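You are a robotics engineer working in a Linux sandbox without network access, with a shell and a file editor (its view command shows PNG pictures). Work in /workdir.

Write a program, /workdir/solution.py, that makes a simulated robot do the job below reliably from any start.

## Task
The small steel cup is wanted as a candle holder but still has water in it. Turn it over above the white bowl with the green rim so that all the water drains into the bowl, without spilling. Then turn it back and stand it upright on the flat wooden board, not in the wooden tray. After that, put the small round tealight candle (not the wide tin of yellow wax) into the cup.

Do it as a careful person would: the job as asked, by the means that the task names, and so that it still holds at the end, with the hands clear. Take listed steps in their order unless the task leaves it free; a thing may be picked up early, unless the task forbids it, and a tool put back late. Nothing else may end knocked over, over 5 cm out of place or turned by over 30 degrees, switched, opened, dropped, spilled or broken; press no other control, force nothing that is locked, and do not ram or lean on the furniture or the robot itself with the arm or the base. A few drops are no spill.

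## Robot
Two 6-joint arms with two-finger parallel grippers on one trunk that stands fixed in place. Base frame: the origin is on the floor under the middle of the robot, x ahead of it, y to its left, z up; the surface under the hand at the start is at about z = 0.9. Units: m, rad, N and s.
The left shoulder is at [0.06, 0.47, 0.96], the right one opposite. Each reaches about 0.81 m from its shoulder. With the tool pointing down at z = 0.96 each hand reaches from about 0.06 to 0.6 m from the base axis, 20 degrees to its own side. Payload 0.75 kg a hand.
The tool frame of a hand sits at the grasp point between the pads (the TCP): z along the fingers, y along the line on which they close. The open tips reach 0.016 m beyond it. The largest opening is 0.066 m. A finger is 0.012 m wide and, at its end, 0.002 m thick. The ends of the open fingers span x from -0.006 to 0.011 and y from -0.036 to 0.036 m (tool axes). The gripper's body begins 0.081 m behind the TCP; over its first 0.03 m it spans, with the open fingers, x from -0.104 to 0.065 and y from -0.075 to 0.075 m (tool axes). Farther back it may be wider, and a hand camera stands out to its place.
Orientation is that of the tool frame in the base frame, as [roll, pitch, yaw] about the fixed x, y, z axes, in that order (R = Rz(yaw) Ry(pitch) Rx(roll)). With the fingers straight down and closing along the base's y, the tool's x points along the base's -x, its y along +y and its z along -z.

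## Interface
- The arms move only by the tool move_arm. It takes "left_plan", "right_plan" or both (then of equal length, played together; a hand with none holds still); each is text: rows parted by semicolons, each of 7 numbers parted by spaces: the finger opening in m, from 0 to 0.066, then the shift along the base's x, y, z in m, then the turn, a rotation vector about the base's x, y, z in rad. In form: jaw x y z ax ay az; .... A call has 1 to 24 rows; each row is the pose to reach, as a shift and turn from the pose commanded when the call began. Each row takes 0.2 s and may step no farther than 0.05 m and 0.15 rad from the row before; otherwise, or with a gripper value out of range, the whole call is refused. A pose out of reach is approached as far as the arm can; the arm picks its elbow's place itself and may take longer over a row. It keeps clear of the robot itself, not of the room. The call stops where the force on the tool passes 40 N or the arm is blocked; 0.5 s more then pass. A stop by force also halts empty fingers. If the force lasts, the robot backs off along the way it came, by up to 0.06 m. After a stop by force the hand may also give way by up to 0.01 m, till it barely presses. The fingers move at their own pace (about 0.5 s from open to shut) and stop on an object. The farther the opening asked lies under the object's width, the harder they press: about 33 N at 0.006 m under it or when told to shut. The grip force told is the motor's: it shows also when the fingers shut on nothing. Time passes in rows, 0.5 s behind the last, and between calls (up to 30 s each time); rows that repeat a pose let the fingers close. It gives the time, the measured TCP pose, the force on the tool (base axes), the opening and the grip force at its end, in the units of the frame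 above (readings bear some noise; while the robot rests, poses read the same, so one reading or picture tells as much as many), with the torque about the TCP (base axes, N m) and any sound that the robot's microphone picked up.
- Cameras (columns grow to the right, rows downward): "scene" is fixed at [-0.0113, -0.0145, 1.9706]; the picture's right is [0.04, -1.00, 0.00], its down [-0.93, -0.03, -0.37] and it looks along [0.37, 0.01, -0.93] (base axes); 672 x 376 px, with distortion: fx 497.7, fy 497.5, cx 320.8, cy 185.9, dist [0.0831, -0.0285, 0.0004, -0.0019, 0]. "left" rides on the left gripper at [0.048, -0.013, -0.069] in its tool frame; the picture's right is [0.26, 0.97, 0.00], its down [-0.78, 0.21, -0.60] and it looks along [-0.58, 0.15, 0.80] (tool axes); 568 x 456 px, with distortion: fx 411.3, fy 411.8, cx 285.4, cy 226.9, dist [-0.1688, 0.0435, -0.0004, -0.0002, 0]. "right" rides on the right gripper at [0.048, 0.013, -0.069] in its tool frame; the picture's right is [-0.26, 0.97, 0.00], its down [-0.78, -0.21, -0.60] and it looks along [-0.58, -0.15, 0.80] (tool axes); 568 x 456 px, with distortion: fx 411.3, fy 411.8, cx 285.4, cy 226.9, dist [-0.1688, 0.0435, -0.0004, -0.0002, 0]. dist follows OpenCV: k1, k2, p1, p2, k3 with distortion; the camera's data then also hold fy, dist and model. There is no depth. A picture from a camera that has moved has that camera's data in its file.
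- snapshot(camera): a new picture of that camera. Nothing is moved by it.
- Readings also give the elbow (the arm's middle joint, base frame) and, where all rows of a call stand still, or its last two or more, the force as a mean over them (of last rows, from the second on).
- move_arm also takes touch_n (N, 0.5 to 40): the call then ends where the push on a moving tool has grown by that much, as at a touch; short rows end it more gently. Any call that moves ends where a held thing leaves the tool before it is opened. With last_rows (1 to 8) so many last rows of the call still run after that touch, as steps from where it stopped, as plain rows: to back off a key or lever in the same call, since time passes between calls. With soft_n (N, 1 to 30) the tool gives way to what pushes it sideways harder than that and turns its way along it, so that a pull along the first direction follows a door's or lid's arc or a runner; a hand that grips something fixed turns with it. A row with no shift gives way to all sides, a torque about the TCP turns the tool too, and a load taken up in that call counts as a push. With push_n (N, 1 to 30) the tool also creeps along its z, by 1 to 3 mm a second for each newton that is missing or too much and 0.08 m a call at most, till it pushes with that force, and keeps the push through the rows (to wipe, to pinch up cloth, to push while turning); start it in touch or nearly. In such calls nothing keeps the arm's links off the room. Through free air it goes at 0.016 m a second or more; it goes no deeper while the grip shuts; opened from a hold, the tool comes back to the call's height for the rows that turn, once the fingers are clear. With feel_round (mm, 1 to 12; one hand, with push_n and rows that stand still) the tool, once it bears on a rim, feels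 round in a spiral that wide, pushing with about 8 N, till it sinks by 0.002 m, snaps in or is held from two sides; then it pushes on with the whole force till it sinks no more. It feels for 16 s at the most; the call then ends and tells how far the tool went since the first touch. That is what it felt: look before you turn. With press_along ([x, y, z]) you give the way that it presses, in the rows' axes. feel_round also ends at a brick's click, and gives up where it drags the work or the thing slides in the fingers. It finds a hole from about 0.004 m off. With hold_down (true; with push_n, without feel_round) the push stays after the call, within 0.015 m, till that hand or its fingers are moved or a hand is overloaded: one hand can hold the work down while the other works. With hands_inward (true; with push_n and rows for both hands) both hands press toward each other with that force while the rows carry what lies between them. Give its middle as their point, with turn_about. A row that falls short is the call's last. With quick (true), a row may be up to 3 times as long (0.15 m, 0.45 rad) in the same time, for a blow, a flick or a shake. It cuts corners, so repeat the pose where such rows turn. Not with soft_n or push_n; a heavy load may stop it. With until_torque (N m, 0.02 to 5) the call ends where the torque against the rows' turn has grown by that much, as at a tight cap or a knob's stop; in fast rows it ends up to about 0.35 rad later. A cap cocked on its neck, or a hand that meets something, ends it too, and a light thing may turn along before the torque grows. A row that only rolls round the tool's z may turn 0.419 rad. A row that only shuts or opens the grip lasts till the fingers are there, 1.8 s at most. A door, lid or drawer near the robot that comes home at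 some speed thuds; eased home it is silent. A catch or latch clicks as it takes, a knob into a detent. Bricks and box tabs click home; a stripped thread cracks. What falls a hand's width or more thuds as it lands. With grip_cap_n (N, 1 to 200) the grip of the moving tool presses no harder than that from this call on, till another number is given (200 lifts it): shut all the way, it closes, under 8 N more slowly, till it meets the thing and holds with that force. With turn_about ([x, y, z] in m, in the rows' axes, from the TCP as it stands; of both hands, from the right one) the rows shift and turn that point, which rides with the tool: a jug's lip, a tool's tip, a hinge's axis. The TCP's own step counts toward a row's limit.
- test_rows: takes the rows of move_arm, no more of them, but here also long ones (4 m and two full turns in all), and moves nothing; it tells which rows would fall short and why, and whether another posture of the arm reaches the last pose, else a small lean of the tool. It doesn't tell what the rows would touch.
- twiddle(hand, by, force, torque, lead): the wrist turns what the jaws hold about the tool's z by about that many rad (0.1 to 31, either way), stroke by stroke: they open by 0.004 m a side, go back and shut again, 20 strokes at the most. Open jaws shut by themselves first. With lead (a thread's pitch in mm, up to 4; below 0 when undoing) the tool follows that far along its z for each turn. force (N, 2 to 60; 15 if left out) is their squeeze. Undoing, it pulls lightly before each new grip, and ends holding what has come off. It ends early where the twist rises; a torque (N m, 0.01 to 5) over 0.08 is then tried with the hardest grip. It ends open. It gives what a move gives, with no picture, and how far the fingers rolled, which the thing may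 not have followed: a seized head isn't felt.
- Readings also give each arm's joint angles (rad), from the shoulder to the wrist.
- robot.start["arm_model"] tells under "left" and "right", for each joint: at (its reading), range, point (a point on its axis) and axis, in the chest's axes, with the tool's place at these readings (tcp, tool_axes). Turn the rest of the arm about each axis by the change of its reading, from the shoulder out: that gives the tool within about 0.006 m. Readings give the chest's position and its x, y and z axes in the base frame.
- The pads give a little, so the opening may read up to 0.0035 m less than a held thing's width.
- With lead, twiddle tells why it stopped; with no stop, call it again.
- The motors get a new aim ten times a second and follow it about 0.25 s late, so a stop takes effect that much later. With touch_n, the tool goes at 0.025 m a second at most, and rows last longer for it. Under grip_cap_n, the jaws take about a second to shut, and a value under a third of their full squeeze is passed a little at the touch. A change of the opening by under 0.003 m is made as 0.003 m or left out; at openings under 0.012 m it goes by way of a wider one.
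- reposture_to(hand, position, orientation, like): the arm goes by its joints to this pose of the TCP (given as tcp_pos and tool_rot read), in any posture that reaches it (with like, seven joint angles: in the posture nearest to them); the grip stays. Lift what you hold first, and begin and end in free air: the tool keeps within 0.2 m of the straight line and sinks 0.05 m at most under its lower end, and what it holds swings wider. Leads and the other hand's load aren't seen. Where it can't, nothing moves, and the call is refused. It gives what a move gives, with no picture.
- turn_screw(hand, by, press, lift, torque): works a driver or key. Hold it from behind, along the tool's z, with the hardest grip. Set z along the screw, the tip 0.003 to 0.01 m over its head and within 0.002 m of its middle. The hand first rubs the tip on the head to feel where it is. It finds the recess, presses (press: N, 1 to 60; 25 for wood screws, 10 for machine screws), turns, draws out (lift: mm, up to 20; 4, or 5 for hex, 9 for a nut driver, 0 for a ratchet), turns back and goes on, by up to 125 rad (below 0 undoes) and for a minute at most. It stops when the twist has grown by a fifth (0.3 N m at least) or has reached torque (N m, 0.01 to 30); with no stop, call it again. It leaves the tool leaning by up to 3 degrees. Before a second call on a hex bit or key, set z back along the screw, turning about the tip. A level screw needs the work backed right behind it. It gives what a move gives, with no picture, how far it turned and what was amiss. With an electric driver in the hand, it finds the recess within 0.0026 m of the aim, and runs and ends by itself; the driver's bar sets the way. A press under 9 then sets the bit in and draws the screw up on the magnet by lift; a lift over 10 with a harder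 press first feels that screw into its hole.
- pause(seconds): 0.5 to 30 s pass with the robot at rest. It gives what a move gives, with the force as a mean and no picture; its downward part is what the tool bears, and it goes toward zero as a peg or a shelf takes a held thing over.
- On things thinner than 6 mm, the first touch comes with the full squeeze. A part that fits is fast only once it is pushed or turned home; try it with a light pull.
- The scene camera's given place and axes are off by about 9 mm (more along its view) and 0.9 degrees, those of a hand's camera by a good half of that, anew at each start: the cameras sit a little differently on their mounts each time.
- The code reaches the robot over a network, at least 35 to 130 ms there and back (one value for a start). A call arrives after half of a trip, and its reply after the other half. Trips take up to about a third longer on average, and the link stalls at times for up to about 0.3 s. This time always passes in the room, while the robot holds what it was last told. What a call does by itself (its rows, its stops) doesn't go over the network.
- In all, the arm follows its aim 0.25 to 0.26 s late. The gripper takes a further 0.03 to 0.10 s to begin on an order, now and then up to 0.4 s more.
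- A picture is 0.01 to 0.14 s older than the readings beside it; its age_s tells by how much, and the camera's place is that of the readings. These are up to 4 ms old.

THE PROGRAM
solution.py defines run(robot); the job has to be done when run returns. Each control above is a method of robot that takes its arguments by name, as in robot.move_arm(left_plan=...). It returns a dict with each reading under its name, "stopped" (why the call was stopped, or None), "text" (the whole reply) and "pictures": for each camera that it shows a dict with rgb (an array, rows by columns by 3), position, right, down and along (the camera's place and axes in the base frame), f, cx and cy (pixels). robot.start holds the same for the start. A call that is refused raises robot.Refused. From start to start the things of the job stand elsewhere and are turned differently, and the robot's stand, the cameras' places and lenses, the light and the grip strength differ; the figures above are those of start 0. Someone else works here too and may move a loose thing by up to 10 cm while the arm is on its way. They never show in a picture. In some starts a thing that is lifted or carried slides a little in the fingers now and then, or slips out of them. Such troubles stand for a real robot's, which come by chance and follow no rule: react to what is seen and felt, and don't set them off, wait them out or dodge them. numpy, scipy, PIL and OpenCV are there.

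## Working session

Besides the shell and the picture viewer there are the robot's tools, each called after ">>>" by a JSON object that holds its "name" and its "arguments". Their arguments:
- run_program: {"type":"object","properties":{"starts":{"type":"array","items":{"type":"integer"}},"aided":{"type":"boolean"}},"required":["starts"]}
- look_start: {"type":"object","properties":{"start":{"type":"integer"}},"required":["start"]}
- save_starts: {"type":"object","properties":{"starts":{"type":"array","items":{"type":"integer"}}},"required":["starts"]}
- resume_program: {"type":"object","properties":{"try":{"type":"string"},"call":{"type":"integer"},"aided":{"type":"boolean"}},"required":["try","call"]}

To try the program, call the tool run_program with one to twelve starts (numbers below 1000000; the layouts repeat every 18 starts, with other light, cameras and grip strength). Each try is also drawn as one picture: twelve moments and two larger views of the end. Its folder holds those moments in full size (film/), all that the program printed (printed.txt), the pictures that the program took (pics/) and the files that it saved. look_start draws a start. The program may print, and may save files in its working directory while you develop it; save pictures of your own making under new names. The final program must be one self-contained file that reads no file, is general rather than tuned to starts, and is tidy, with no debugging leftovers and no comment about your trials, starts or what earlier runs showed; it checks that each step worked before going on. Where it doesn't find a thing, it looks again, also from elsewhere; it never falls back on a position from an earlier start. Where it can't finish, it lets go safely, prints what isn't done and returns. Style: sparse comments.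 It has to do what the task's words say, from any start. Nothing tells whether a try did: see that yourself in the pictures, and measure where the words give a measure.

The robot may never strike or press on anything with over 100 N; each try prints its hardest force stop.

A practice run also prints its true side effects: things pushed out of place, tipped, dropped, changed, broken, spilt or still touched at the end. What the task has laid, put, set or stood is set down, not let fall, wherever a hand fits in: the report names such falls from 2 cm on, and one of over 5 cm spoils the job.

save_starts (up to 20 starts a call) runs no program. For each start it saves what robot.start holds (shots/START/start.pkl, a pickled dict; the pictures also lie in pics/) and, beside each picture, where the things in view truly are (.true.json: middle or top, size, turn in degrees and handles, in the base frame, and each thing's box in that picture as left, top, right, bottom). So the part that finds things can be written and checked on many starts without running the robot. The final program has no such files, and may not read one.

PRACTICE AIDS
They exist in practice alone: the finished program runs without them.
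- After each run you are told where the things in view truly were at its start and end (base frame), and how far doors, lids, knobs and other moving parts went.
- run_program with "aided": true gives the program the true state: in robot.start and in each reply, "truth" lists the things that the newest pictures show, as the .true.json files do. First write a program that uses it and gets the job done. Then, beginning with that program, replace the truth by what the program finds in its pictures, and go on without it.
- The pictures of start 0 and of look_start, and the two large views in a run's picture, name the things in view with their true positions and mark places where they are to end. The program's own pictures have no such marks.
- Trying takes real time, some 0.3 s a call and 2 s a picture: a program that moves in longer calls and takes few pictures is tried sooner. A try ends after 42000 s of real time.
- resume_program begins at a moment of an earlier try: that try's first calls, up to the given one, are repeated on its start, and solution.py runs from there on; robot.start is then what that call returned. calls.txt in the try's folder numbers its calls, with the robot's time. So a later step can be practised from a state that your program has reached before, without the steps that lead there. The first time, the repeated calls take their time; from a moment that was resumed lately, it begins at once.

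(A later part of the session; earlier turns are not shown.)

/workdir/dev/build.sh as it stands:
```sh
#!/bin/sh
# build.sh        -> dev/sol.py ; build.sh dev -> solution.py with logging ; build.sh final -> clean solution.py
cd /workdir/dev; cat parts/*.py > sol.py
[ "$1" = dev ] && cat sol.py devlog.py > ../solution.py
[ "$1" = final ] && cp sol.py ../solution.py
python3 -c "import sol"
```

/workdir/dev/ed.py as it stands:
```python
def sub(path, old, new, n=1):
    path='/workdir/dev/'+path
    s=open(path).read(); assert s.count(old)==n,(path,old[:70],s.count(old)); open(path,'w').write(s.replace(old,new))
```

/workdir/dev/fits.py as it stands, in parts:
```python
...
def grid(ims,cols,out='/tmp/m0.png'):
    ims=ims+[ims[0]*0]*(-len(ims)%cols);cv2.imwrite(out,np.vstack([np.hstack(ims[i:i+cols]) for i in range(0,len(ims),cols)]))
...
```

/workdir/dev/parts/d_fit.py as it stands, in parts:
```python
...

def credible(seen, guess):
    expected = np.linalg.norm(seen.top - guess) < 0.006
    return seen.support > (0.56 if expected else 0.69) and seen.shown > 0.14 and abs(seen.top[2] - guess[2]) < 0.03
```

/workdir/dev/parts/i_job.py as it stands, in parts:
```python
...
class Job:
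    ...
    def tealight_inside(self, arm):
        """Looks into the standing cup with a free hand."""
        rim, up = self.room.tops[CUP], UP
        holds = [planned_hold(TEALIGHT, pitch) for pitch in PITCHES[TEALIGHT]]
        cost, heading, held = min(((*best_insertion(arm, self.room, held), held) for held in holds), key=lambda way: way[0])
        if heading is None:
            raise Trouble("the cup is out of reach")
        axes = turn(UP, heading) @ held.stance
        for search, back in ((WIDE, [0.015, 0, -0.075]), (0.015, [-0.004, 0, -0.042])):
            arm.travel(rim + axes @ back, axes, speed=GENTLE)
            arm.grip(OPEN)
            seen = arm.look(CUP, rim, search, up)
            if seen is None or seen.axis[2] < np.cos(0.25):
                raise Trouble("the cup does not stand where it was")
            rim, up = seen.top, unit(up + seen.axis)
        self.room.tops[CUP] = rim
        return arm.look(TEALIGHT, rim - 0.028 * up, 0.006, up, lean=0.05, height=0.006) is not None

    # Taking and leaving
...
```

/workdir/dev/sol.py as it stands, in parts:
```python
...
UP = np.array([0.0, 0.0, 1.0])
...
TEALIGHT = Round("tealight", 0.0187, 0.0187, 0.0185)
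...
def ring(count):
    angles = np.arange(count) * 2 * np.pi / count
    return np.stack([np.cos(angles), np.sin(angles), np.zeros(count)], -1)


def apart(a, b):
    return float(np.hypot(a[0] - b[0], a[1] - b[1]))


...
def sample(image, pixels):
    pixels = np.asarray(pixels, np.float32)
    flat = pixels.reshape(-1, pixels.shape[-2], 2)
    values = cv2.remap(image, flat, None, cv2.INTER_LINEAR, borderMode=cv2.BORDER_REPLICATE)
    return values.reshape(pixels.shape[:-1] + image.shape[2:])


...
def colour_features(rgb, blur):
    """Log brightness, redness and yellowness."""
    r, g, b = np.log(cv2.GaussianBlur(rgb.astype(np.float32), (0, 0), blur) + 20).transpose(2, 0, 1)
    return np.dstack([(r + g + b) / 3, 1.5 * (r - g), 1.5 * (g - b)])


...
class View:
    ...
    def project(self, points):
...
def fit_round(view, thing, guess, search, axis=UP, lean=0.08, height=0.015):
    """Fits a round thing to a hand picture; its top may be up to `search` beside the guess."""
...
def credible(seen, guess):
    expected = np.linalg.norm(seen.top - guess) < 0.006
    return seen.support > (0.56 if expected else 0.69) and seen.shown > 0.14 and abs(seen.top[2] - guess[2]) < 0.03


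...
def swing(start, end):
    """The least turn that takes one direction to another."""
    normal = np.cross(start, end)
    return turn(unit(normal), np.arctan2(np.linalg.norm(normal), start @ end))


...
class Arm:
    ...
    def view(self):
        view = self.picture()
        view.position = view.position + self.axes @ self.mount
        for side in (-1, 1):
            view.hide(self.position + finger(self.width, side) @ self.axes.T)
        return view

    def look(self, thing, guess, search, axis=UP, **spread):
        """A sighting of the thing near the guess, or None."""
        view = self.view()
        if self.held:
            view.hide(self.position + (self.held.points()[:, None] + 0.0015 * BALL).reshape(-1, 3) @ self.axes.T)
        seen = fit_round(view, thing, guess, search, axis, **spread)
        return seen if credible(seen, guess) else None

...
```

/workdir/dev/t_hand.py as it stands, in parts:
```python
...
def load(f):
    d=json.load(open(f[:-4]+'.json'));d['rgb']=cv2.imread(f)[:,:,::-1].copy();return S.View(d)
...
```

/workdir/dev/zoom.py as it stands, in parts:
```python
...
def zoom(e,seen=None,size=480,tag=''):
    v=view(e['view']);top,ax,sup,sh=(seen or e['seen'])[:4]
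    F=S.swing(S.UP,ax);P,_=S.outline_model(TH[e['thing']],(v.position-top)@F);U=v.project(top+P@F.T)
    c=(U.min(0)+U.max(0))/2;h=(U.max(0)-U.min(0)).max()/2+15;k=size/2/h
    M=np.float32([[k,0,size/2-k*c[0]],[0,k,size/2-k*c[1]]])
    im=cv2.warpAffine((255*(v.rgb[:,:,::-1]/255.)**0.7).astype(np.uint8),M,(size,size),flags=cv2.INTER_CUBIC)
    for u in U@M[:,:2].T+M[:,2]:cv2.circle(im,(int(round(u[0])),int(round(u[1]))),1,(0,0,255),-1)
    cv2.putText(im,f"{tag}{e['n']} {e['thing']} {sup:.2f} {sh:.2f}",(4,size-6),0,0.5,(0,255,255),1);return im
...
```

```bash
cd /workdir/dev && cat devlog.py brief.py ed.py mkexp.sh; echo ------; cat t_wick.py; echo ------; cat t_lie.py; echo -----; cat exp_resc.py; echo ----; cat fits.py zoom.py; ls ../runs | tr '\n' ' '; nproc
```

```text
# ======== development logging
import pickle as _pk, time as _tm
_L = {"n": 0, "fits": [], "f": open("log.txt", "w"), "clock": 0, "truth": None, "scenes": []}
np.set_printoptions(precision=1, suppress=True, linewidth=200)
def _log(*a):
    print(f"[{_L['n']} {_L['clock']:.0f}s]", *a, file=_L["f"], flush=True)
class _Proxy:
    def __init__(s, r): s.r = r; s.start = r.start; s.Refused = r.Refused
    def __getattr__(s, k):
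        def call(**kw):
            o = getattr(s.r, k)(**kw); _L["n"] += 1; _L["clock"] = o.get("clock", _L["clock"])
            if o.get("truth"): _L["truth"] = o["truth"]
            if o.get("stopped"): _log("STOPPED", o["stopped"])
            if "heard" in o.get("text", "") and k != "snapshot": _log("HEARD", o["text"][o["text"].index("heard"):].split("\n")[0][:60])
            if k == "snapshot" and kw["camera"] == "scene": _L["scenes"].append((_L["n"], o["pictures"]["scene"], o.get("truth")))
            return o
        return call
def _truth(name):
    for t in _L["truth"] or []:
        if name in t["name"] and "centre" in t: return f"true {t['centre']} tilt {t.get('tilt')}"
    return ""
_fit = fit_round
def fit_round(view, thing, guess, search, axis=UP, **kw):
    s = _fit(view, thing, guess, search, axis, **kw)
    _log("fit", thing.name, (s.top * 1000).round(), "off", (s.top - guess) * 1000, "axis", np.degrees(s.axis[:2]), f"sup {s.support:.2f} shown {s.shown:.2f}", _truth(thing.name))
    _L["fits"].append(dict(n=_L["n"], view=dict(vars(view)), thing=thing.name, guess=guess, search=search, axis=axis, kw=kw, seen=tuple(s)))
    return s
def _wrap(cls, name, show):
    old = getattr(cls, name)
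    def new(self, *a, **k):
        try:
            r = old(self, *a, **k)
        except Trouble as t:
            _log(name, "TROUBLE", t); raise
        m = show(self, r, *a, **k)
        if m: _log(name, m)
        return r
    setattr(cls, name, new)
def _mv(s, r, *p, **k):
    e = (s.position - p[-1][0]) * 1000
    return f"{s.side[0]} to {(p[-1][0] * 1000).round()} err {e} rot {np.degrees(np.linalg.norm(rotvec(s.axes @ p[-1][1].T))):.1f} w {s.width * 1000:.1f}" + (f" within {k['within']}" if k.get("within") else "")
_wrap(Arm, "move", _mv)
_wrap(Arm, "lower", lambda s, r, *a: f"{r} z {s.position[2] * 1000:.1f} bottom {(s.position + s.axes @ s.held.top)[2] * 1000 - s.held.thing.height * 1000:.1f}")
_wrap(Arm, "grip", lambda s, r, *a: f"{a} w {s.width * 1000:.1f} at {s.position * 1000}")
_wrap(Arm, "calibrate", lambda s, r: f"{r} {s.mount * 1000}")
_wrap(Arm, "check_hold", lambda arm, r: f"top {arm.held.top * 1000} pitch {np.degrees(arm.held.pitch):.0f} w {arm.width * 1000:.1f} secure {arm.held.secure()}")
_wrap(Job, "notice", lambda s, r, v, t, *a: f"{a} {getattr(t, 'name', 'board')} {r} {((s.room.board.top if t is Board else s.room.tops[t]) * 1000).round() if r else ''} {_truth(getattr(t, 'name', 'board'))}")
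_wrap(Job, "register", lambda s, r, *a: f"{s.shift * 1000}")
_pick = Job.pick
def _p(s, arm, thing, stance, heading):
    _log("PICK", arm.side, thing.name, f"pitch {np.degrees(np.arcsin(-stance[2, 2])):.0f} slew {np.degrees(heading - arm.linkage.heading(s.room.tops[thing])):.0f}")
    return _pick(s, arm, thing, stance, heading)
Job.pick = _p
_grip = Arm.grip
def _g(s, opening, force=200):
    if s.held and s.held.thing is TEALIGHT and _L["truth"]:
        s.picture(); _log("RELEASE cup", _truth("cup"), "tea", _truth("tealight"), "hold", s.held.top * 1000)
    return _grip(s, opening, force)
Arm.grip = _g
_like = likeness
def likeness(*a):
    r = _like(*a); _log("likeness", round(float(r), 2)); return r
_att = attempt
def attempt(robot, action):
    _log("STEP", getattr(action, "__name__", "")); r = _att(robot, action)
    if not r: _log("FAILED")
    return r
_run = run
def run(robot):
    try:
        _run(_Proxy(robot))
    finally:
        _log("END")
        _pk.dump(dict(fits=_L["fits"], scenes=_L["scenes"]), open("log.pkl", "wb"))
import sys,re,glob
for run in sorted(glob.glob('/workdir/runs/'+sys.argv[1]+'*')):
    L=open(run+'/log.txt').read().split('\n');out=[];last=None
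    for i,l in enumerate(L):
        n=l.split(' ')[0][1:]
        if 'PICK' in l: out.append(n+':'+l.split('PICK ')[1].replace('pitch ','').replace('slew ','').replace('right','R').replace('left','L'));last=None
        elif 'FAILED' in l: out.append(n+':FAIL')
        elif 'STOPPED' in l: out.append(n+':STOP '+l.split('):')[-1][:30])
        elif 'HEARD' in l: out.append(n+':'+l.split('HEARD')[1])
        elif 'check_hold top' in l:
            t=[float(x) for x in l.split('top [')[1].split(']')[0].split()]
            if last and sum((a-b)**2 for a,b in zip(t,last))**.5>5: out.append(f'{n}:slide {last}->{t}')
            last=t
        elif 'RELEASE' in l: out.append(n+':rel '+' '.join(re.findall(r'\[0\..*?\] tilt \d+',l)))
        elif 'lower' in l: out.append(n+':lower '+l.split('bottom')[-1])
    print(run.split('/')[-1],' | '.join(out))
def sub(path, old, new, n=1):
    path='/workdir/dev/'+path
    s=open(path).read(); assert s.count(old)==n,(path,old[:70],s.count(old)); open(path,'w').write(s.replace(old,new))
#!/bin/sh
cd /workdir/dev; cat parts/*.py > sol.py; (cat sol.py; echo "PARAMS=$2"; cat $1) > ../solution.py
------
from zoom import *
import glob
def wick(view, top, axis):
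    scale = view.focal[0] / np.linalg.norm(top - view.position) / 1000
    tone = np.log(view.rgb.mean(2, dtype=np.float32) + 20)
    fine = cv2.GaussianBlur(tone, (0, 0), 0.45 * scale)
    detail = np.abs(fine - cv2.medianBlur(view.rgb.mean(2).astype(np.uint8), 2*int(2*scale)+1).astype(np.float32).__add__(20).__array__().__abs__().__pow__(1).clip(1).__array__().astype(np.float32).__class__.__call__ if False else fine - np.log(cv2.medianBlur(view.rgb.mean(2).astype(np.uint8), 2*int(2*scale)+1) + np.float32(20)))
    around = S.ring(24) @ S.swing(S.UP, axis).T
    near = top + np.linspace(0.001, 0.009, 12)[:, None, None, None] * axis + np.array([0, 0.0005, 0.001, 0.0015])[:, None, None] * around
    far = top + np.linspace(0.007, 0.013, 8)[:, None, None] * around
    return S.sample(detail, view.project(near.reshape(-1, 3))).max(), np.percentile(S.sample(detail, view.project(far.reshape(-1, 3))), 80)
R={'in':[],'table':[],'empty':[],'blank':[]}
for run in sorted(glob.glob('../runs/01[78]*')+glob.glob('../runs/02[56]*')):
    F=pickle.load(open(run+'/log.pkl','rb'))['fits']
    for p,e in zip(F,F[1:]):
        v=view(e['view']);top,ax,sup,sh=e['seen']
        if e['thing']=='tealight' and e['search']==0.006: R['empty' if 'start12' in run else 'in'].append(wick(v,top,ax))
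        elif e['thing']=='tealight' and 'lean' not in e['kw'] and sup>0.69 and np.linalg.norm(top-v.position)<0.14:
            R['table'].append(wick(v,top,ax))
for k,r in R.items():
    if r:
        r=np.array(r);q=r[:,0]/(r[:,1]+0.004);o=np.argsort(q)
        print(k,len(r),[(round(float(a),3),round(float(b),3),round(float(c),1)) for (a,b),c in zip(r[o][:8],q[o])])
------
from zoom import *
import time
np.set_printoptions(precision=1,suppress=True,linewidth=200)
V=pickle.load(open(sys.argv[1]+'/views.pkl','rb'))
ims=[]
for d in V:
    v=view(d)
    b=S.fit_round(v,S.BOWL,np.array([0.531,0.035,0.955]),0.03)
    mid=b.top-0.025*S.UP
    t=time.time();R=[]
    for a in S.ring(16):
        s=S.fit_round(v,S.CUP,mid+0.025*a,0.012,a,lean=0.15,height=0.008);R.append(s)
    R.sort(key=lambda s:-s.support*s.shown**0.2)
    print('bowl',b.top*1000,round(b.support,2),f'{time.time()-t:.1f}s')
    for s in R[:4]: print('   ',(s.top-0.025*s.axis-b.top)*1000,np.degrees([np.arctan2(s.axis[1],s.axis[0]),np.arccos(s.axis[2])]),round(s.support,2),round(s.shown,2))
    ims.append(zoom(dict(view=d,thing='cup',n=0,seen=tuple(R[0])),size=320))
grid(ims,5)
-----


def run(robot):
    P = dict(PARAMS)
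    np.set_printoptions(precision=1, suppress=True)
    job = Job(robot); room = job.room; arm = job.arms[0]
    arm.mount = np.array(P['mount']); arm.aim = arm.resting_aim()
    def tr(tag):
        o = robot.snapshot(camera=arm.side)
        print(tag, arm.position * 1000, np.degrees(arm.joints), arm.width, [(t['name'], t['centre'], t['tilt']) for t in o['truth'] if t['name'] in ('steel cup', 'soup bowl')])
    a = turn(UP, np.radians(126)) @ [1, 0, 0]; mid = np.array([0.525, 0.037, 0.930]); top = mid + 0.025 * a
    axes = tool_axes(np.radians(-54), np.radians(62))
    look = tool_axes(np.radians(-43), np.radians(72))
    arm.travel(mid + 0.025 * UP + look @ [0.01, 0, -0.07], look)
    seen = fit_round(arm.view(), CUP, top, 0.012, a, lean=0.15, height=0.008); print(seen.top * 1000, seen.axis * 100, seen.support)
    top, a = seen.top, seen.axis
    axes = tool_axes(np.arctan2(-a[1], -a[0]), np.radians(64))
    grasp = top - 0.02 * a - axes @ [0.003, 0, 0.008]
    for back in (0.05, 0.03):
        arm.move((grasp - back * axes[:, 2], axes), speed=SLOW, within=0.002); tr('back')
    arm.move((grasp, axes), speed=SLOW, within=0.002); tr('at')
    arm.grip(0); tr('closed')
    arm.held = Held(CUP, (top - arm.position) @ arm.axes, a @ arm.axes)
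    arm.move((arm.position + 0.05 * UP - 0.02 * ahead_of(axes), axes), speed=SLOW); tr('lifted')
    arm.move((np.array([0.38, 0.10, 1.07]), axes), speed=GENTLE); tr('over')
    h = arm.linkage.heading(arm.position)
    for slew in (0.3, -0.3):
        goal = tool_axes(h + slew, np.radians(50), np.pi)
        j = arm.linkage.joints(arm.position, goal); print(np.degrees(j), arm.linkage.strain(arm.position, goal))
    goal = tool_axes(h + 0.6, np.radians(48), np.pi); j = arm.linkage.joints(arm.position, goal); print(np.degrees(j))
    arm.follow(np.linspace(arm.joints, j, 24)[1:]); tr('turned')
    print('cup axis', arm.axes @ arm.held.axis)
    arm.move((arm.position - 0.11 * UP, goal), speed=GENTLE); tr('low')
    print(arm.lower(0.05)); tr('down')
    arm.grip(OPEN); tr('open')
    arm.move((arm.position - 0.05 * goal[:, 2] + 0.02 * UP, goal), speed=SLOW); tr('away')
----
import sys,pickle,cv2,numpy as np,sol as S
def view(d):
    v=S.View.__new__(S.View);v.__dict__.update(d);return v
TH={t.name:t for t in(S.CUP,S.BOWL,S.TEALIGHT)}
def draw(e,seen=None,sc=0.6,tag=''):
    v=view(e['view']);im=v.rgb[:,:,::-1].copy();top,ax,sup,sh=(seen or e['seen'])[:4]
    cs,_=cv2.findContours(v.free,cv2.RETR_LIST,cv2.CHAIN_APPROX_SIMPLE);cv2.drawContours(im,cs,-1,(255,0,255),1)
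    F=S.swing(S.UP,ax);P,_=S.outline_model(TH[e['thing']],(v.position-top)@F)
    for u in v.project(top+P@F.T):cv2.circle(im,(int(round(u[0])),int(round(u[1]))),2,(0,255,0),-1)
    im=cv2.resize(im,(int(568*sc),int(456*sc)),interpolation=cv2.INTER_AREA);cv2.putText(im,f"{tag}{e['n']} {e['thing']} {sup:.2f} {sh:.2f}",(4,im.shape[0]-6),0,0.5,(0,255,255),1);return im
def grid(ims,cols,out='/tmp/m0.png'):
    ims=ims+[ims[0]*0]*(-len(ims)%cols);cv2.imwrite(out,np.vstack([np.hstack(ims[i:i+cols]) for i in range(0,len(ims),cols)]))
if __name__=='__main__':
    F=pickle.load(open(sys.argv[1]+'/log.pkl','rb'))['fits'];a,b=(int(x) for x in sys.argv[2:4]) if len(sys.argv)>2 else (0,999)
    grid([draw(e) for e in F if a<=e['n']<=b],5)
from fits import *
def zoom(e,seen=None,size=480,tag=''):
    v=view(e['view']);top,ax,sup,sh=(seen or e['seen'])[:4]
    F=S.swing(S.UP,ax);P,_=S.outline_model(TH[e['thing']],(v.position-top)@F);U=v.project(top+P@F.T)
    c=(U.min(0)+U.max(0))/2;h=(U.max(0)-U.min(0)).max()/2+15;k=size/2/h
    M=np.float32([[k,0,size/2-k*c[0]],[0,k,size/2-k*c[1]]])
    im=cv2.warpAffine((255*(v.rgb[:,:,::-1]/255.)**0.7).astype(np.uint8),M,(size,size),flags=cv2.INTER_CUBIC)
    for u in U@M[:,:2].T+M[:,2]:cv2.circle(im,(int(round(u[0])),int(round(u[1]))),1,(0,0,255),-1)
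    cv2.putText(im,f"{tag}{e['n']} {e['thing']} {sup:.2f} {sh:.2f}",(4,size-6),0,0.5,(0,255,255),1);return im
def entry(a):
    r,n=a.split(':');return [e for e in pickle.load(open(f'../runs/{r}/log.pkl','rb'))['fits'] if e['n']==int(n)][0]
if __name__=='__main__':
    grid([zoom(entry(a)) for a in sys.argv[1:]],3)
002_start0 003_start1 003_start10 003_start13 003_start14 003_start15 003_start3 003_start7 003_start9 005_start0 005_start4 006_start3 007_start3 008_start11 008_start3 009_start11 010_start11 011_start11 012_start11 013_start11 013_start3 014_start3 015_start3 016_start11 016_start2 017_start11 017_start2 018_start4 018_start5 018_start6 018_start8 019_start8 020_start8 021_start8 022_start8 023_start8 024_start8 025_start0 025_start1 025_start10 025_start3 025_start7 025_start9 026_start12 026_start13 026_start14 026_start15 026_start16 026_start17 2
```

```bash
cd /workdir/runs && cat 026_start12/printed.txt; cat 026_start12/log.txt | tail -60; ls 026_start12 026_start12/pics | head -80
```

```text
the right arm stopped in row 6 (right hand): the held thing left the tool; the commanded pose is now the measured one
The job is done.
[64 95s] move l to [395. 108. 964.] err [ 0.9 -1.7  2.6] rot 0.6 w 65.9 within 0.004
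[65 95s] fit tealight [403. 105. 922.] off [1.6 0.3 1.4] axis [-1.7 -0.5] sup 0.85 shown 1.00 true [0.401, 0.106, 0.91] tilt 0
[66 97s] move l to [404. 104. 941.] err [0.6 0.1 1.6] rot 0.2 w 65.9 within 0.003
[67 97s] fit tealight [401. 106. 920.] off [-1.8  0.6 -1.9] axis [-2.2 -0.8] sup 0.82 shown 1.00 true [0.401, 0.106, 0.91] tilt 0
[67 97s] register [26.3 -4.8  0. ]
[68 99s] move l to [403. 105. 925.] err [ 1.1  0.8 -0.9] rot 0.3 w 65.9 within 0.002
[70 102s] grip (0, 12) w 36.3 at [405.8 105.1 924.6]
[71 105s] move l to [406. 105. 950.] err [ 3.2 -0.3  2.3] rot 1.2 w 36.5
[72 105s] fit tealight [407. 108. 942.] off [ 2.1  2.2 -4.8] axis [-0.7 -1. ] sup 0.85 shown 0.80 true [0.406, 0.108, 0.933] tilt 1
[72 105s] check_hold top [5.2 0.9 8.9] pitch 79 w 36.5 secure True
[73 108s] move l to [ 333.  -15. 1065.] err [-10.   15.9   1.1] rot 0.3 w 36.3
[74 108s] fit tealight [ 322.    4. 1052.] off [-0.  -0.3 -4.5] axis [ 0.4 -1.4] sup 0.83 shown 0.87 true [0.32, 0.004, 1.044] tilt 3
[74 108s] check_hold top [ 5.8  0.7 13.3] pitch 79 w 36.3 secure False
[75 112s] move l to [333. -15. 951.] err [-0.7  0.4 -2. ] rot 0.7 w 36.3 within 0.004
[76 112s] fit tealight [331. -11. 935.] off [-0.1  0.3  0.4] axis [ 1.7 -2.9] sup 0.82 shown 0.85 true [0.33, -0.01, 0.926] tilt 3
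[76 112s] check_hold top [ 6.   0.8 12.9] pitch 79 w 36.3 secure False
[81 117s] lower True z 930.3 bottom 898.0
[82 117s] RELEASE cup true [0.306, -0.155, 0.945] tilt 0 tea true [0.329, -0.011, 0.91] tilt 0 hold [ 6.   0.8 12.9]
[84 119s] grip (0.066, 200) w 65.5 at [332.1 -15.9 930.8]
[85 121s] move l to [327.  -5. 971.] err [-0.3  0.2 -4.7] rot 0.2 w 65.5
[86 121s] fit tealight [331. -12. 919.] off [0.5 0.5 2.5] axis [-1.7 -0. ] sup 0.83 shown 1.00 true [0.33, -0.012, 0.91] tilt 0
[88 127s] move l to [ 300.  470. 1160.] err [-0.5  3.6  9.3] rot 0.5 w 65.5
[88 127s] PICK right tealight pitch 90 slew 0
[88 127s] grip (0.066, 200) w 65.9 at [ 300.2 -469.7 1158.1]
[89 132s] move r to [ 321.  -29. 1004.] err [ 0.2  1.3 -0.8] rot 0.6 w 65.9
[90 132s] fit tealight [328. -13. 920.] off [-2.7 -1.   0.9] axis [ 0.1 -0.4] sup 0.81 shown 1.00 true [0.33, -0.012, 0.91] tilt 0
[91 134s] move r to [328. -13. 965.] err [-0.9 -1.5 -0.7] rot 0.3 w 65.9 within 0.004
[92 134s] fit tealight [329. -12. 919.] off [ 0.5  0.8 -0.8] axis [0.3 0.4] sup 0.84 shown 1.00 true [0.33, -0.012, 0.91] tilt 0
[94 136s] move r to [331.  -8. 938.] err [-1.7 -0.1 -2.3] rot 0.4 w 65.9 within 0.003
[95 136s] fit tealight [329. -13. 921.] off [ 0.4 -1.1  1.7] axis [-1. -2.] sup 0.79 shown 1.00 true [0.33, -0.012, 0.91] tilt 0
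[95 136s] register [24.4 -6.1  0. ]
[96 138s] move r to [331. -10. 926.] err [-0.8 -0.5 -0.3] rot 0.2 w 65.9 within 0.002
[98 141s] grip (0, 12) w 36.3 at [330.7  -9.6 925.8]
[99 143s] move r to [331. -10. 951.] err [1.1 1.8 1.2] rot 0.8 w 36.3
[100 143s] fit tealight [329. -10. 945.] off [-0.9  1.2 -1.7] axis [ 0.5 -1.4] sup 0.81 shown 0.74 true [0.329, -0.009, 0.936] tilt 1
[100 143s] check_hold top [3.6 0.9 6.6] pitch 90 w 36.3 secure True
[101 145s] STOPPED stopped in row 6 (right hand): the held thing left the tool; the commanded pose is now the measured one
[101 145s] move TROUBLE the right arm stopped in row 6 (right hand): the held thing left the tool; the commanded pose is now the measured one
[101 145s] FAILED
[101 145s] STEP recover
[102 146s] grip (0.066, 200) w 65.5 at [ 300.3  474.4 1170.8]
[103 151s] move r to [ 300. -470. 1160.] err [-0.5  1.  -1.8] rot 0.6 w 0.0
[105 154s] grip (0.066, 200) w 65.9 at [ 299.6 -469.1 1158.1]
[105 154s] STEP insert_tealight
[106 154s] likeness 0.8
[106 154s] notice (0.03,) board True [ 327. -181.  920.] true [0.327, -0.176, 0.91] tilt 0
[106 154s] notice (0.03,) cup True [ 310. -163.  970.] true [0.306, -0.155, 0.945] tilt 0
[107 159s] move r to [ 300. -175. 1045.] err [ 2.1  3.1 -0.3] rot 0.4 w 65.9
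[107 159s] grip (0.066, 200) w 65.9 at [ 302.3 -171.8 1044.7]
[108 159s] fit cup [ 306. -155.  969.] off [-3.6  8.  -0.6] axis [2.7 0.5] sup 0.91 shown 1.00 true [0.306, -0.155, 0.945] tilt 0
[109 161s] move r to [ 309. -152. 1011.] err [-0.5  0.6 -0.6] rot 0.4 w 65.9
[109 161s] grip (0.066, 200) w 65.9 at [ 308.  -151.5 1010.8]
[110 161s] fit cup [ 305. -156.  971.] off [-0.7 -1.   1.7] axis [0.1 0.5] sup 0.84 shown 1.00 true [0.306, -0.155, 0.945] tilt 0
[111 161s] fit tealight [ 300. -159.  943.] off [-4.7 -2.5  0. ] axis [ 0.8 -0.2] sup 0.76 shown 0.98 true [0.312, -0.003, 0.91] tilt 0
[111 161s] STEP confirm
[112 166s] move r to [ 300. -470. 1160.] err [ 0.3 -0.2 -4.3] rot 0.7 w 65.9
[113 166s] likeness 0.81
[113 166s] notice (0.03,) board True [ 327. -181.  920.] true [0.327, -0.176, 0.91] tilt 0
[113 166s] notice (0.03,) cup True [ 310. -163.  970.] true [0.306, -0.155, 0.945] tilt 0
[113 166s] END
026_start12:
calls.txt
film
film.png
log.pkl
log.txt
pics
printed.txt
solution.py

026_start12/pics:
000_left.json
000_left.png
000_right.json
000_right.png
000_scene.json
000_scene.png
002_left.json
002_left.png
003_right.json
003_right.png
004_scene.json
004_scene.png
005_scene.json
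005_scene.png
006_scene.json
006_scene.png
007_scene.json
007_scene.png
010_left.json
010_left.png
013_left.json
013_left.png
019_left.json
019_left.png
026_left.json
026_left.png
030_left.json
030_left.png
031_left.json
031_left.png
034_left.json
034_left.png
035_left.json
035_left.png
041_left.json
041_left.png
046_left.json
046_left.png
047_scene.json
047_scene.png
050_left.json
050_left.png
053_scene.json
053_scene.png
054_left.json
054_left.png
064_left.json
064_left.png
069_scene.json
069_scene.png
070_scene.json
070_scene.png
071_scene.json
071_scene.png
074_left.json
074_left.png
077_left.json
077_left.png
079_left.json
079_left.png
086_left.json
086_left.png
088_left.json
088_left.png
091_left.json
091_left.png
097_left.json
097_left.png
102_left.json
```

```bash
cd /workdir/dev && cat > t_in.py <<'E'
from zoom import *
import glob
ims=[]
for run in sorted(glob.glob('../runs/01[78]*')+glob.glob('../runs/02[56]*')):
    F=pickle.load(open(run+'/log.pkl','rb'))['fits']
    for p,e in zip(F,F[1:]):
        if e['thing']=='tealight' and e['search']==0.006:
            ims.append(zoom(p,size=300,tag=run.split('start')[1]+' '))
grid(ims,6)
E
python3 t_in.py
```

```text
(no output)
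```

View /tmp/m0.png

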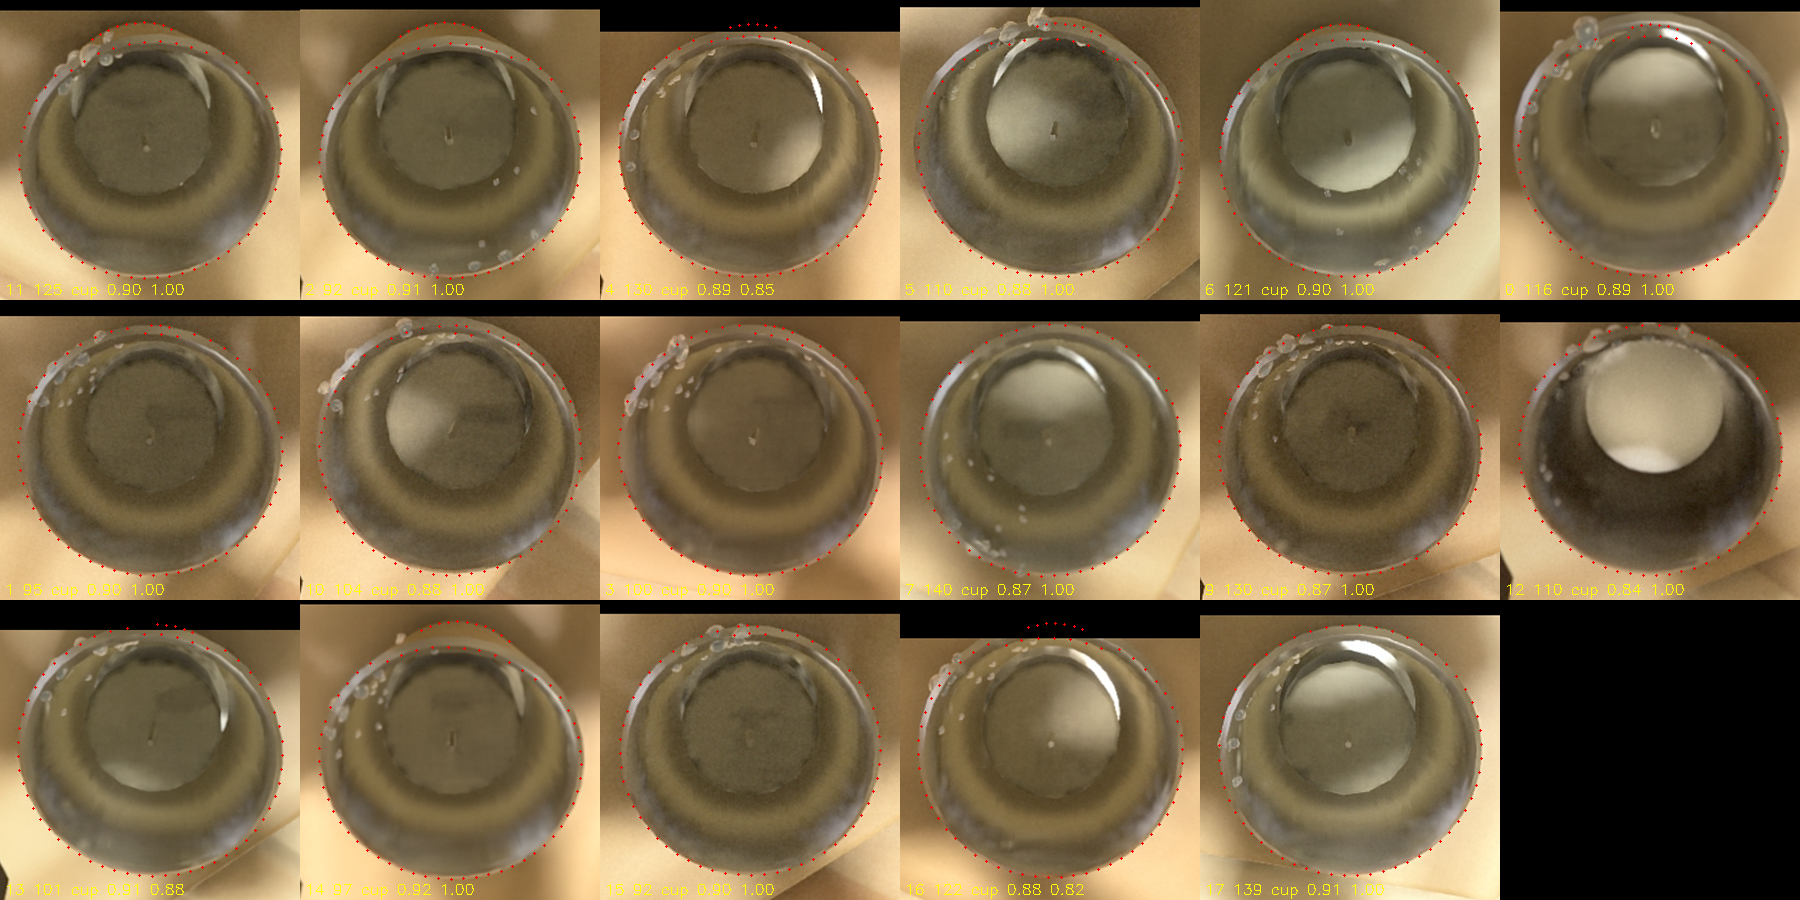

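```bash
cd /workdir/dev && cat > t_wick.py <<'E'
from zoom import *
import glob
def wick(view, top, axis):
    scale = view.focal[0] / np.linalg.norm(top - view.position) / 1000
    grey = cv2.cvtColor(view.rgb, cv2.COLOR_RGB2GRAY)
    detail = np.abs(np.log((cv2.GaussianBlur(grey.astype(np.float32), (0, 0), 0.45 * scale) + 20) / (cv2.medianBlur(grey, 2 * int(2 * scale) + 1) + np.float32(20))))
    around = S.ring(24) @ S.swing(S.UP, axis).T
    near = top + np.linspace(0.001, 0.009, 12)[:, None, None, None] * axis + np.array([0, 0.0005, 0.001, 0.0015])[:, None, None] * around
    far = top + np.linspace(0.007, 0.013, 8)[:, None, None] * around
    return S.sample(detail, view.project(near.reshape(-1, 3))).max()/( np.percentile(S.sample(detail, view.project(far.reshape(-1, 3))), 80)+0.004)
def wall(view, top, axis):
    tone=S.colour_features(view.rgb,1.5)
    around = S.ring(24) @ S.swing(S.UP, axis).T
    far = around[around@(top-view.position)>0]
    disc=np.median(S.sample(tone,view.project((top+np.linspace(0.004,0.014,5)[:,None,None]*around).reshape(-1,3))),0)
    w=np.median(S.sample(tone,view.project((top+0.026*far+np.linspace(0.002,0.01,5)[:,None,None]*axis).reshape(-1,3))),0)
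    return w-disc
np.set_printoptions(precision=2,suppress=True)
for run in sorted(glob.glob('../runs/01[78]*')+glob.glob('../runs/02[56]*')):
    F=pickle.load(open(run+'/log.pkl','rb'))['fits']
    for p,e in zip(F,F[1:]):
        v=view(e['view']);top,ax,sup,sh=e['seen']
        if e['thing']=='tealight' and e['search']==0.006: print(run[-12:],'in',f'{sup:.2f}',(top-e['guess'])*1000,f'{wick(v,top,ax):.1f}',wall(v,top,ax))
    # empty cups, seen before the tealight goes in
    for e in F:
        v=view(e['view']);top,ax,sup,sh=e['seen']
        if e['thing']=='cup' and e['search']==0.055 and e['axis'][2]==1 and (v.position-top)[2]>0.9*np.linalg.norm(v.position-top) and e['n']<F[-3]['n']-3 and e['n']>40:
            s=S.fit_round(v,S.TEALIGHT,top-0.028*ax,0.006,ax,lean=0.05,height=0.006)
            print('      empty',e['n'],f'{s.support:.2f}',S.credible(s,top-0.028*ax),(s.top-top+0.028*ax)*1000,f'{wick(v,s.top,ax):.1f}',wall(v,s.top,ax))
E
python3 t_wick.py
```

```text
/017_start11 in 0.80 [1.27 0.46 3.44] 14.9 [0.19 0.06 0.14]
s/017_start2 in 0.79 [-1.26  0.17  3.04] 10.8 [0.13 0.05 0.15]
      empty 72 0.81 True [-2.95  2.04 -4.9 ] 1.0 [-1.29  0.05  0.05]
s/018_start4 in 0.81 [-2.2   0.76  3.26] 8.4 [0.16 0.04 0.1 ]
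s/018_start5 in 0.82 [-2.04 -0.9   1.48] 14.9 [0.08 0.07 0.18]
      empty 85 0.47 False [-3.03  4.58 -2.44] 0.8 [-1.3   0.11  0.25]
s/018_start6 in 0.84 [ 0.64  0.26 -0.22] 16.4 [0.4  0.02 0.05]
s/025_start0 in 0.77 [-3.5   0.44  1.4 ] 20.0 [0.13 0.06 0.15]
s/025_start1 in 0.75 [ 0.2   0.08 -1.9 ] 8.3 [0.21 0.05 0.13]
/025_start10 in 0.83 [-3.56 -0.8   4.17] 2.8 [0.15 0.05 0.15]
s/025_start3 in 0.75 [-0.3   0.08  0.37] 23.8 [0.2  0.05 0.14]
s/025_start7 in 0.83 [ 0.65  0.94 -1.91] 10.8 [0.1  0.06 0.15]
s/025_start9 in 0.77 [ 0.32  0.8  -0.91] 8.8 [0.23 0.06 0.15]
/026_start12 in 0.76 [-4.69 -2.53  0.03] 0.8 [-1.3   0.08 -0.01]
/026_start13 in 0.83 [ 0.86  0.09 -0.91] 10.6 [0.19 0.05 0.14]
      empty 80 0.79 True [-2.64  2.04 -5.8 ] 0.6 [-1.12  0.05  0.02]
/026_start14 in 0.78 [ 1.17  0.25 -1.02] 20.6 [0.18 0.05 0.13]
/026_start15 in 0.75 [-1.89  0.19  2.42] 3.9 [0.21 0.05 0.13]
/026_start16 in 0.72 [-0.67  0.21 -0.47] 24.4 [0.05 0.07 0.19]
/026_start17 in 0.82 [ 1.23 -0.22  0.15] 11.8 [0.19 0.05 0.08]
```

```bash
cd /workdir/dev && cat > /tmp/e.py <<'E'
from ed import sub
sub('parts/d_fit.py','''def credible(seen, guess):
    expected = np.linalg.norm(seen.top - guess) < 0.006
''','''def wax_shows(view, rim, up):
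    """Whether the tealight lies in the cup: the wall mirrors its wax, but is dark around the cup's bare floor."""
    guess = rim - 0.028 * up
    seen = fit_round(view, TEALIGHT, guess, 0.006, up, lean=0.05, height=0.006)
    around = ring(24) @ swing(UP, up).T
    beyond = around[around @ (rim - view.position) > 0]
    face = np.concatenate([radius * around for radius in (0.005, 0.009, 0.013)])
    wall = np.concatenate([0.026 * beyond + rise * up for rise in (0.002, 0.006, 0.01)])
    tone = colour_features(view.rgb, 1.5)[..., 0]
    face, wall = (np.median(sample(tone, view.project(seen.top + part))) for part in (face, wall))
    return credible(seen, guess) and wall - face > -0.5


def credible(seen, guess):
    expected = apart(seen.top, guess) < 0.006 and abs(seen.top[2] - guess[2]) < 0.01
''')
sub('parts/i_job.py','''        return arm.look(TEALIGHT, rim - 0.028 * up, 0.006, up, lean=0.05, height=0.006) is not None
''','''        return wax_shows(arm.view(), rim, up)
''')
E
PYTHONPATH=. python3 /tmp/e.py && ./build.sh dev && cat > t_wax.py <<'E'
from zoom import *
import glob
for run in sorted(glob.glob('../runs/01[78]*')+glob.glob('../runs/02[56]*')):
    F=pickle.load(open(run+'/log.pkl','rb'))['fits']
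    for p,e in zip(F,F[1:]):
        if e['thing']=='tealight' and e['search']==0.006: print(run[-7:],S.wax_shows(view(e['view']),p['seen'][0],e['axis']),end='; ')
E
python3 t_wax.py
```

```text
start11 True; _start2 True; _start4 True; _start5 True; _start6 True; _start0 True; _start1 True; start10 True; _start3 True; _start7 True; _start9 True; start12 False; start13 True; start14 True; start15 True; start16 True; start17 True; 
```

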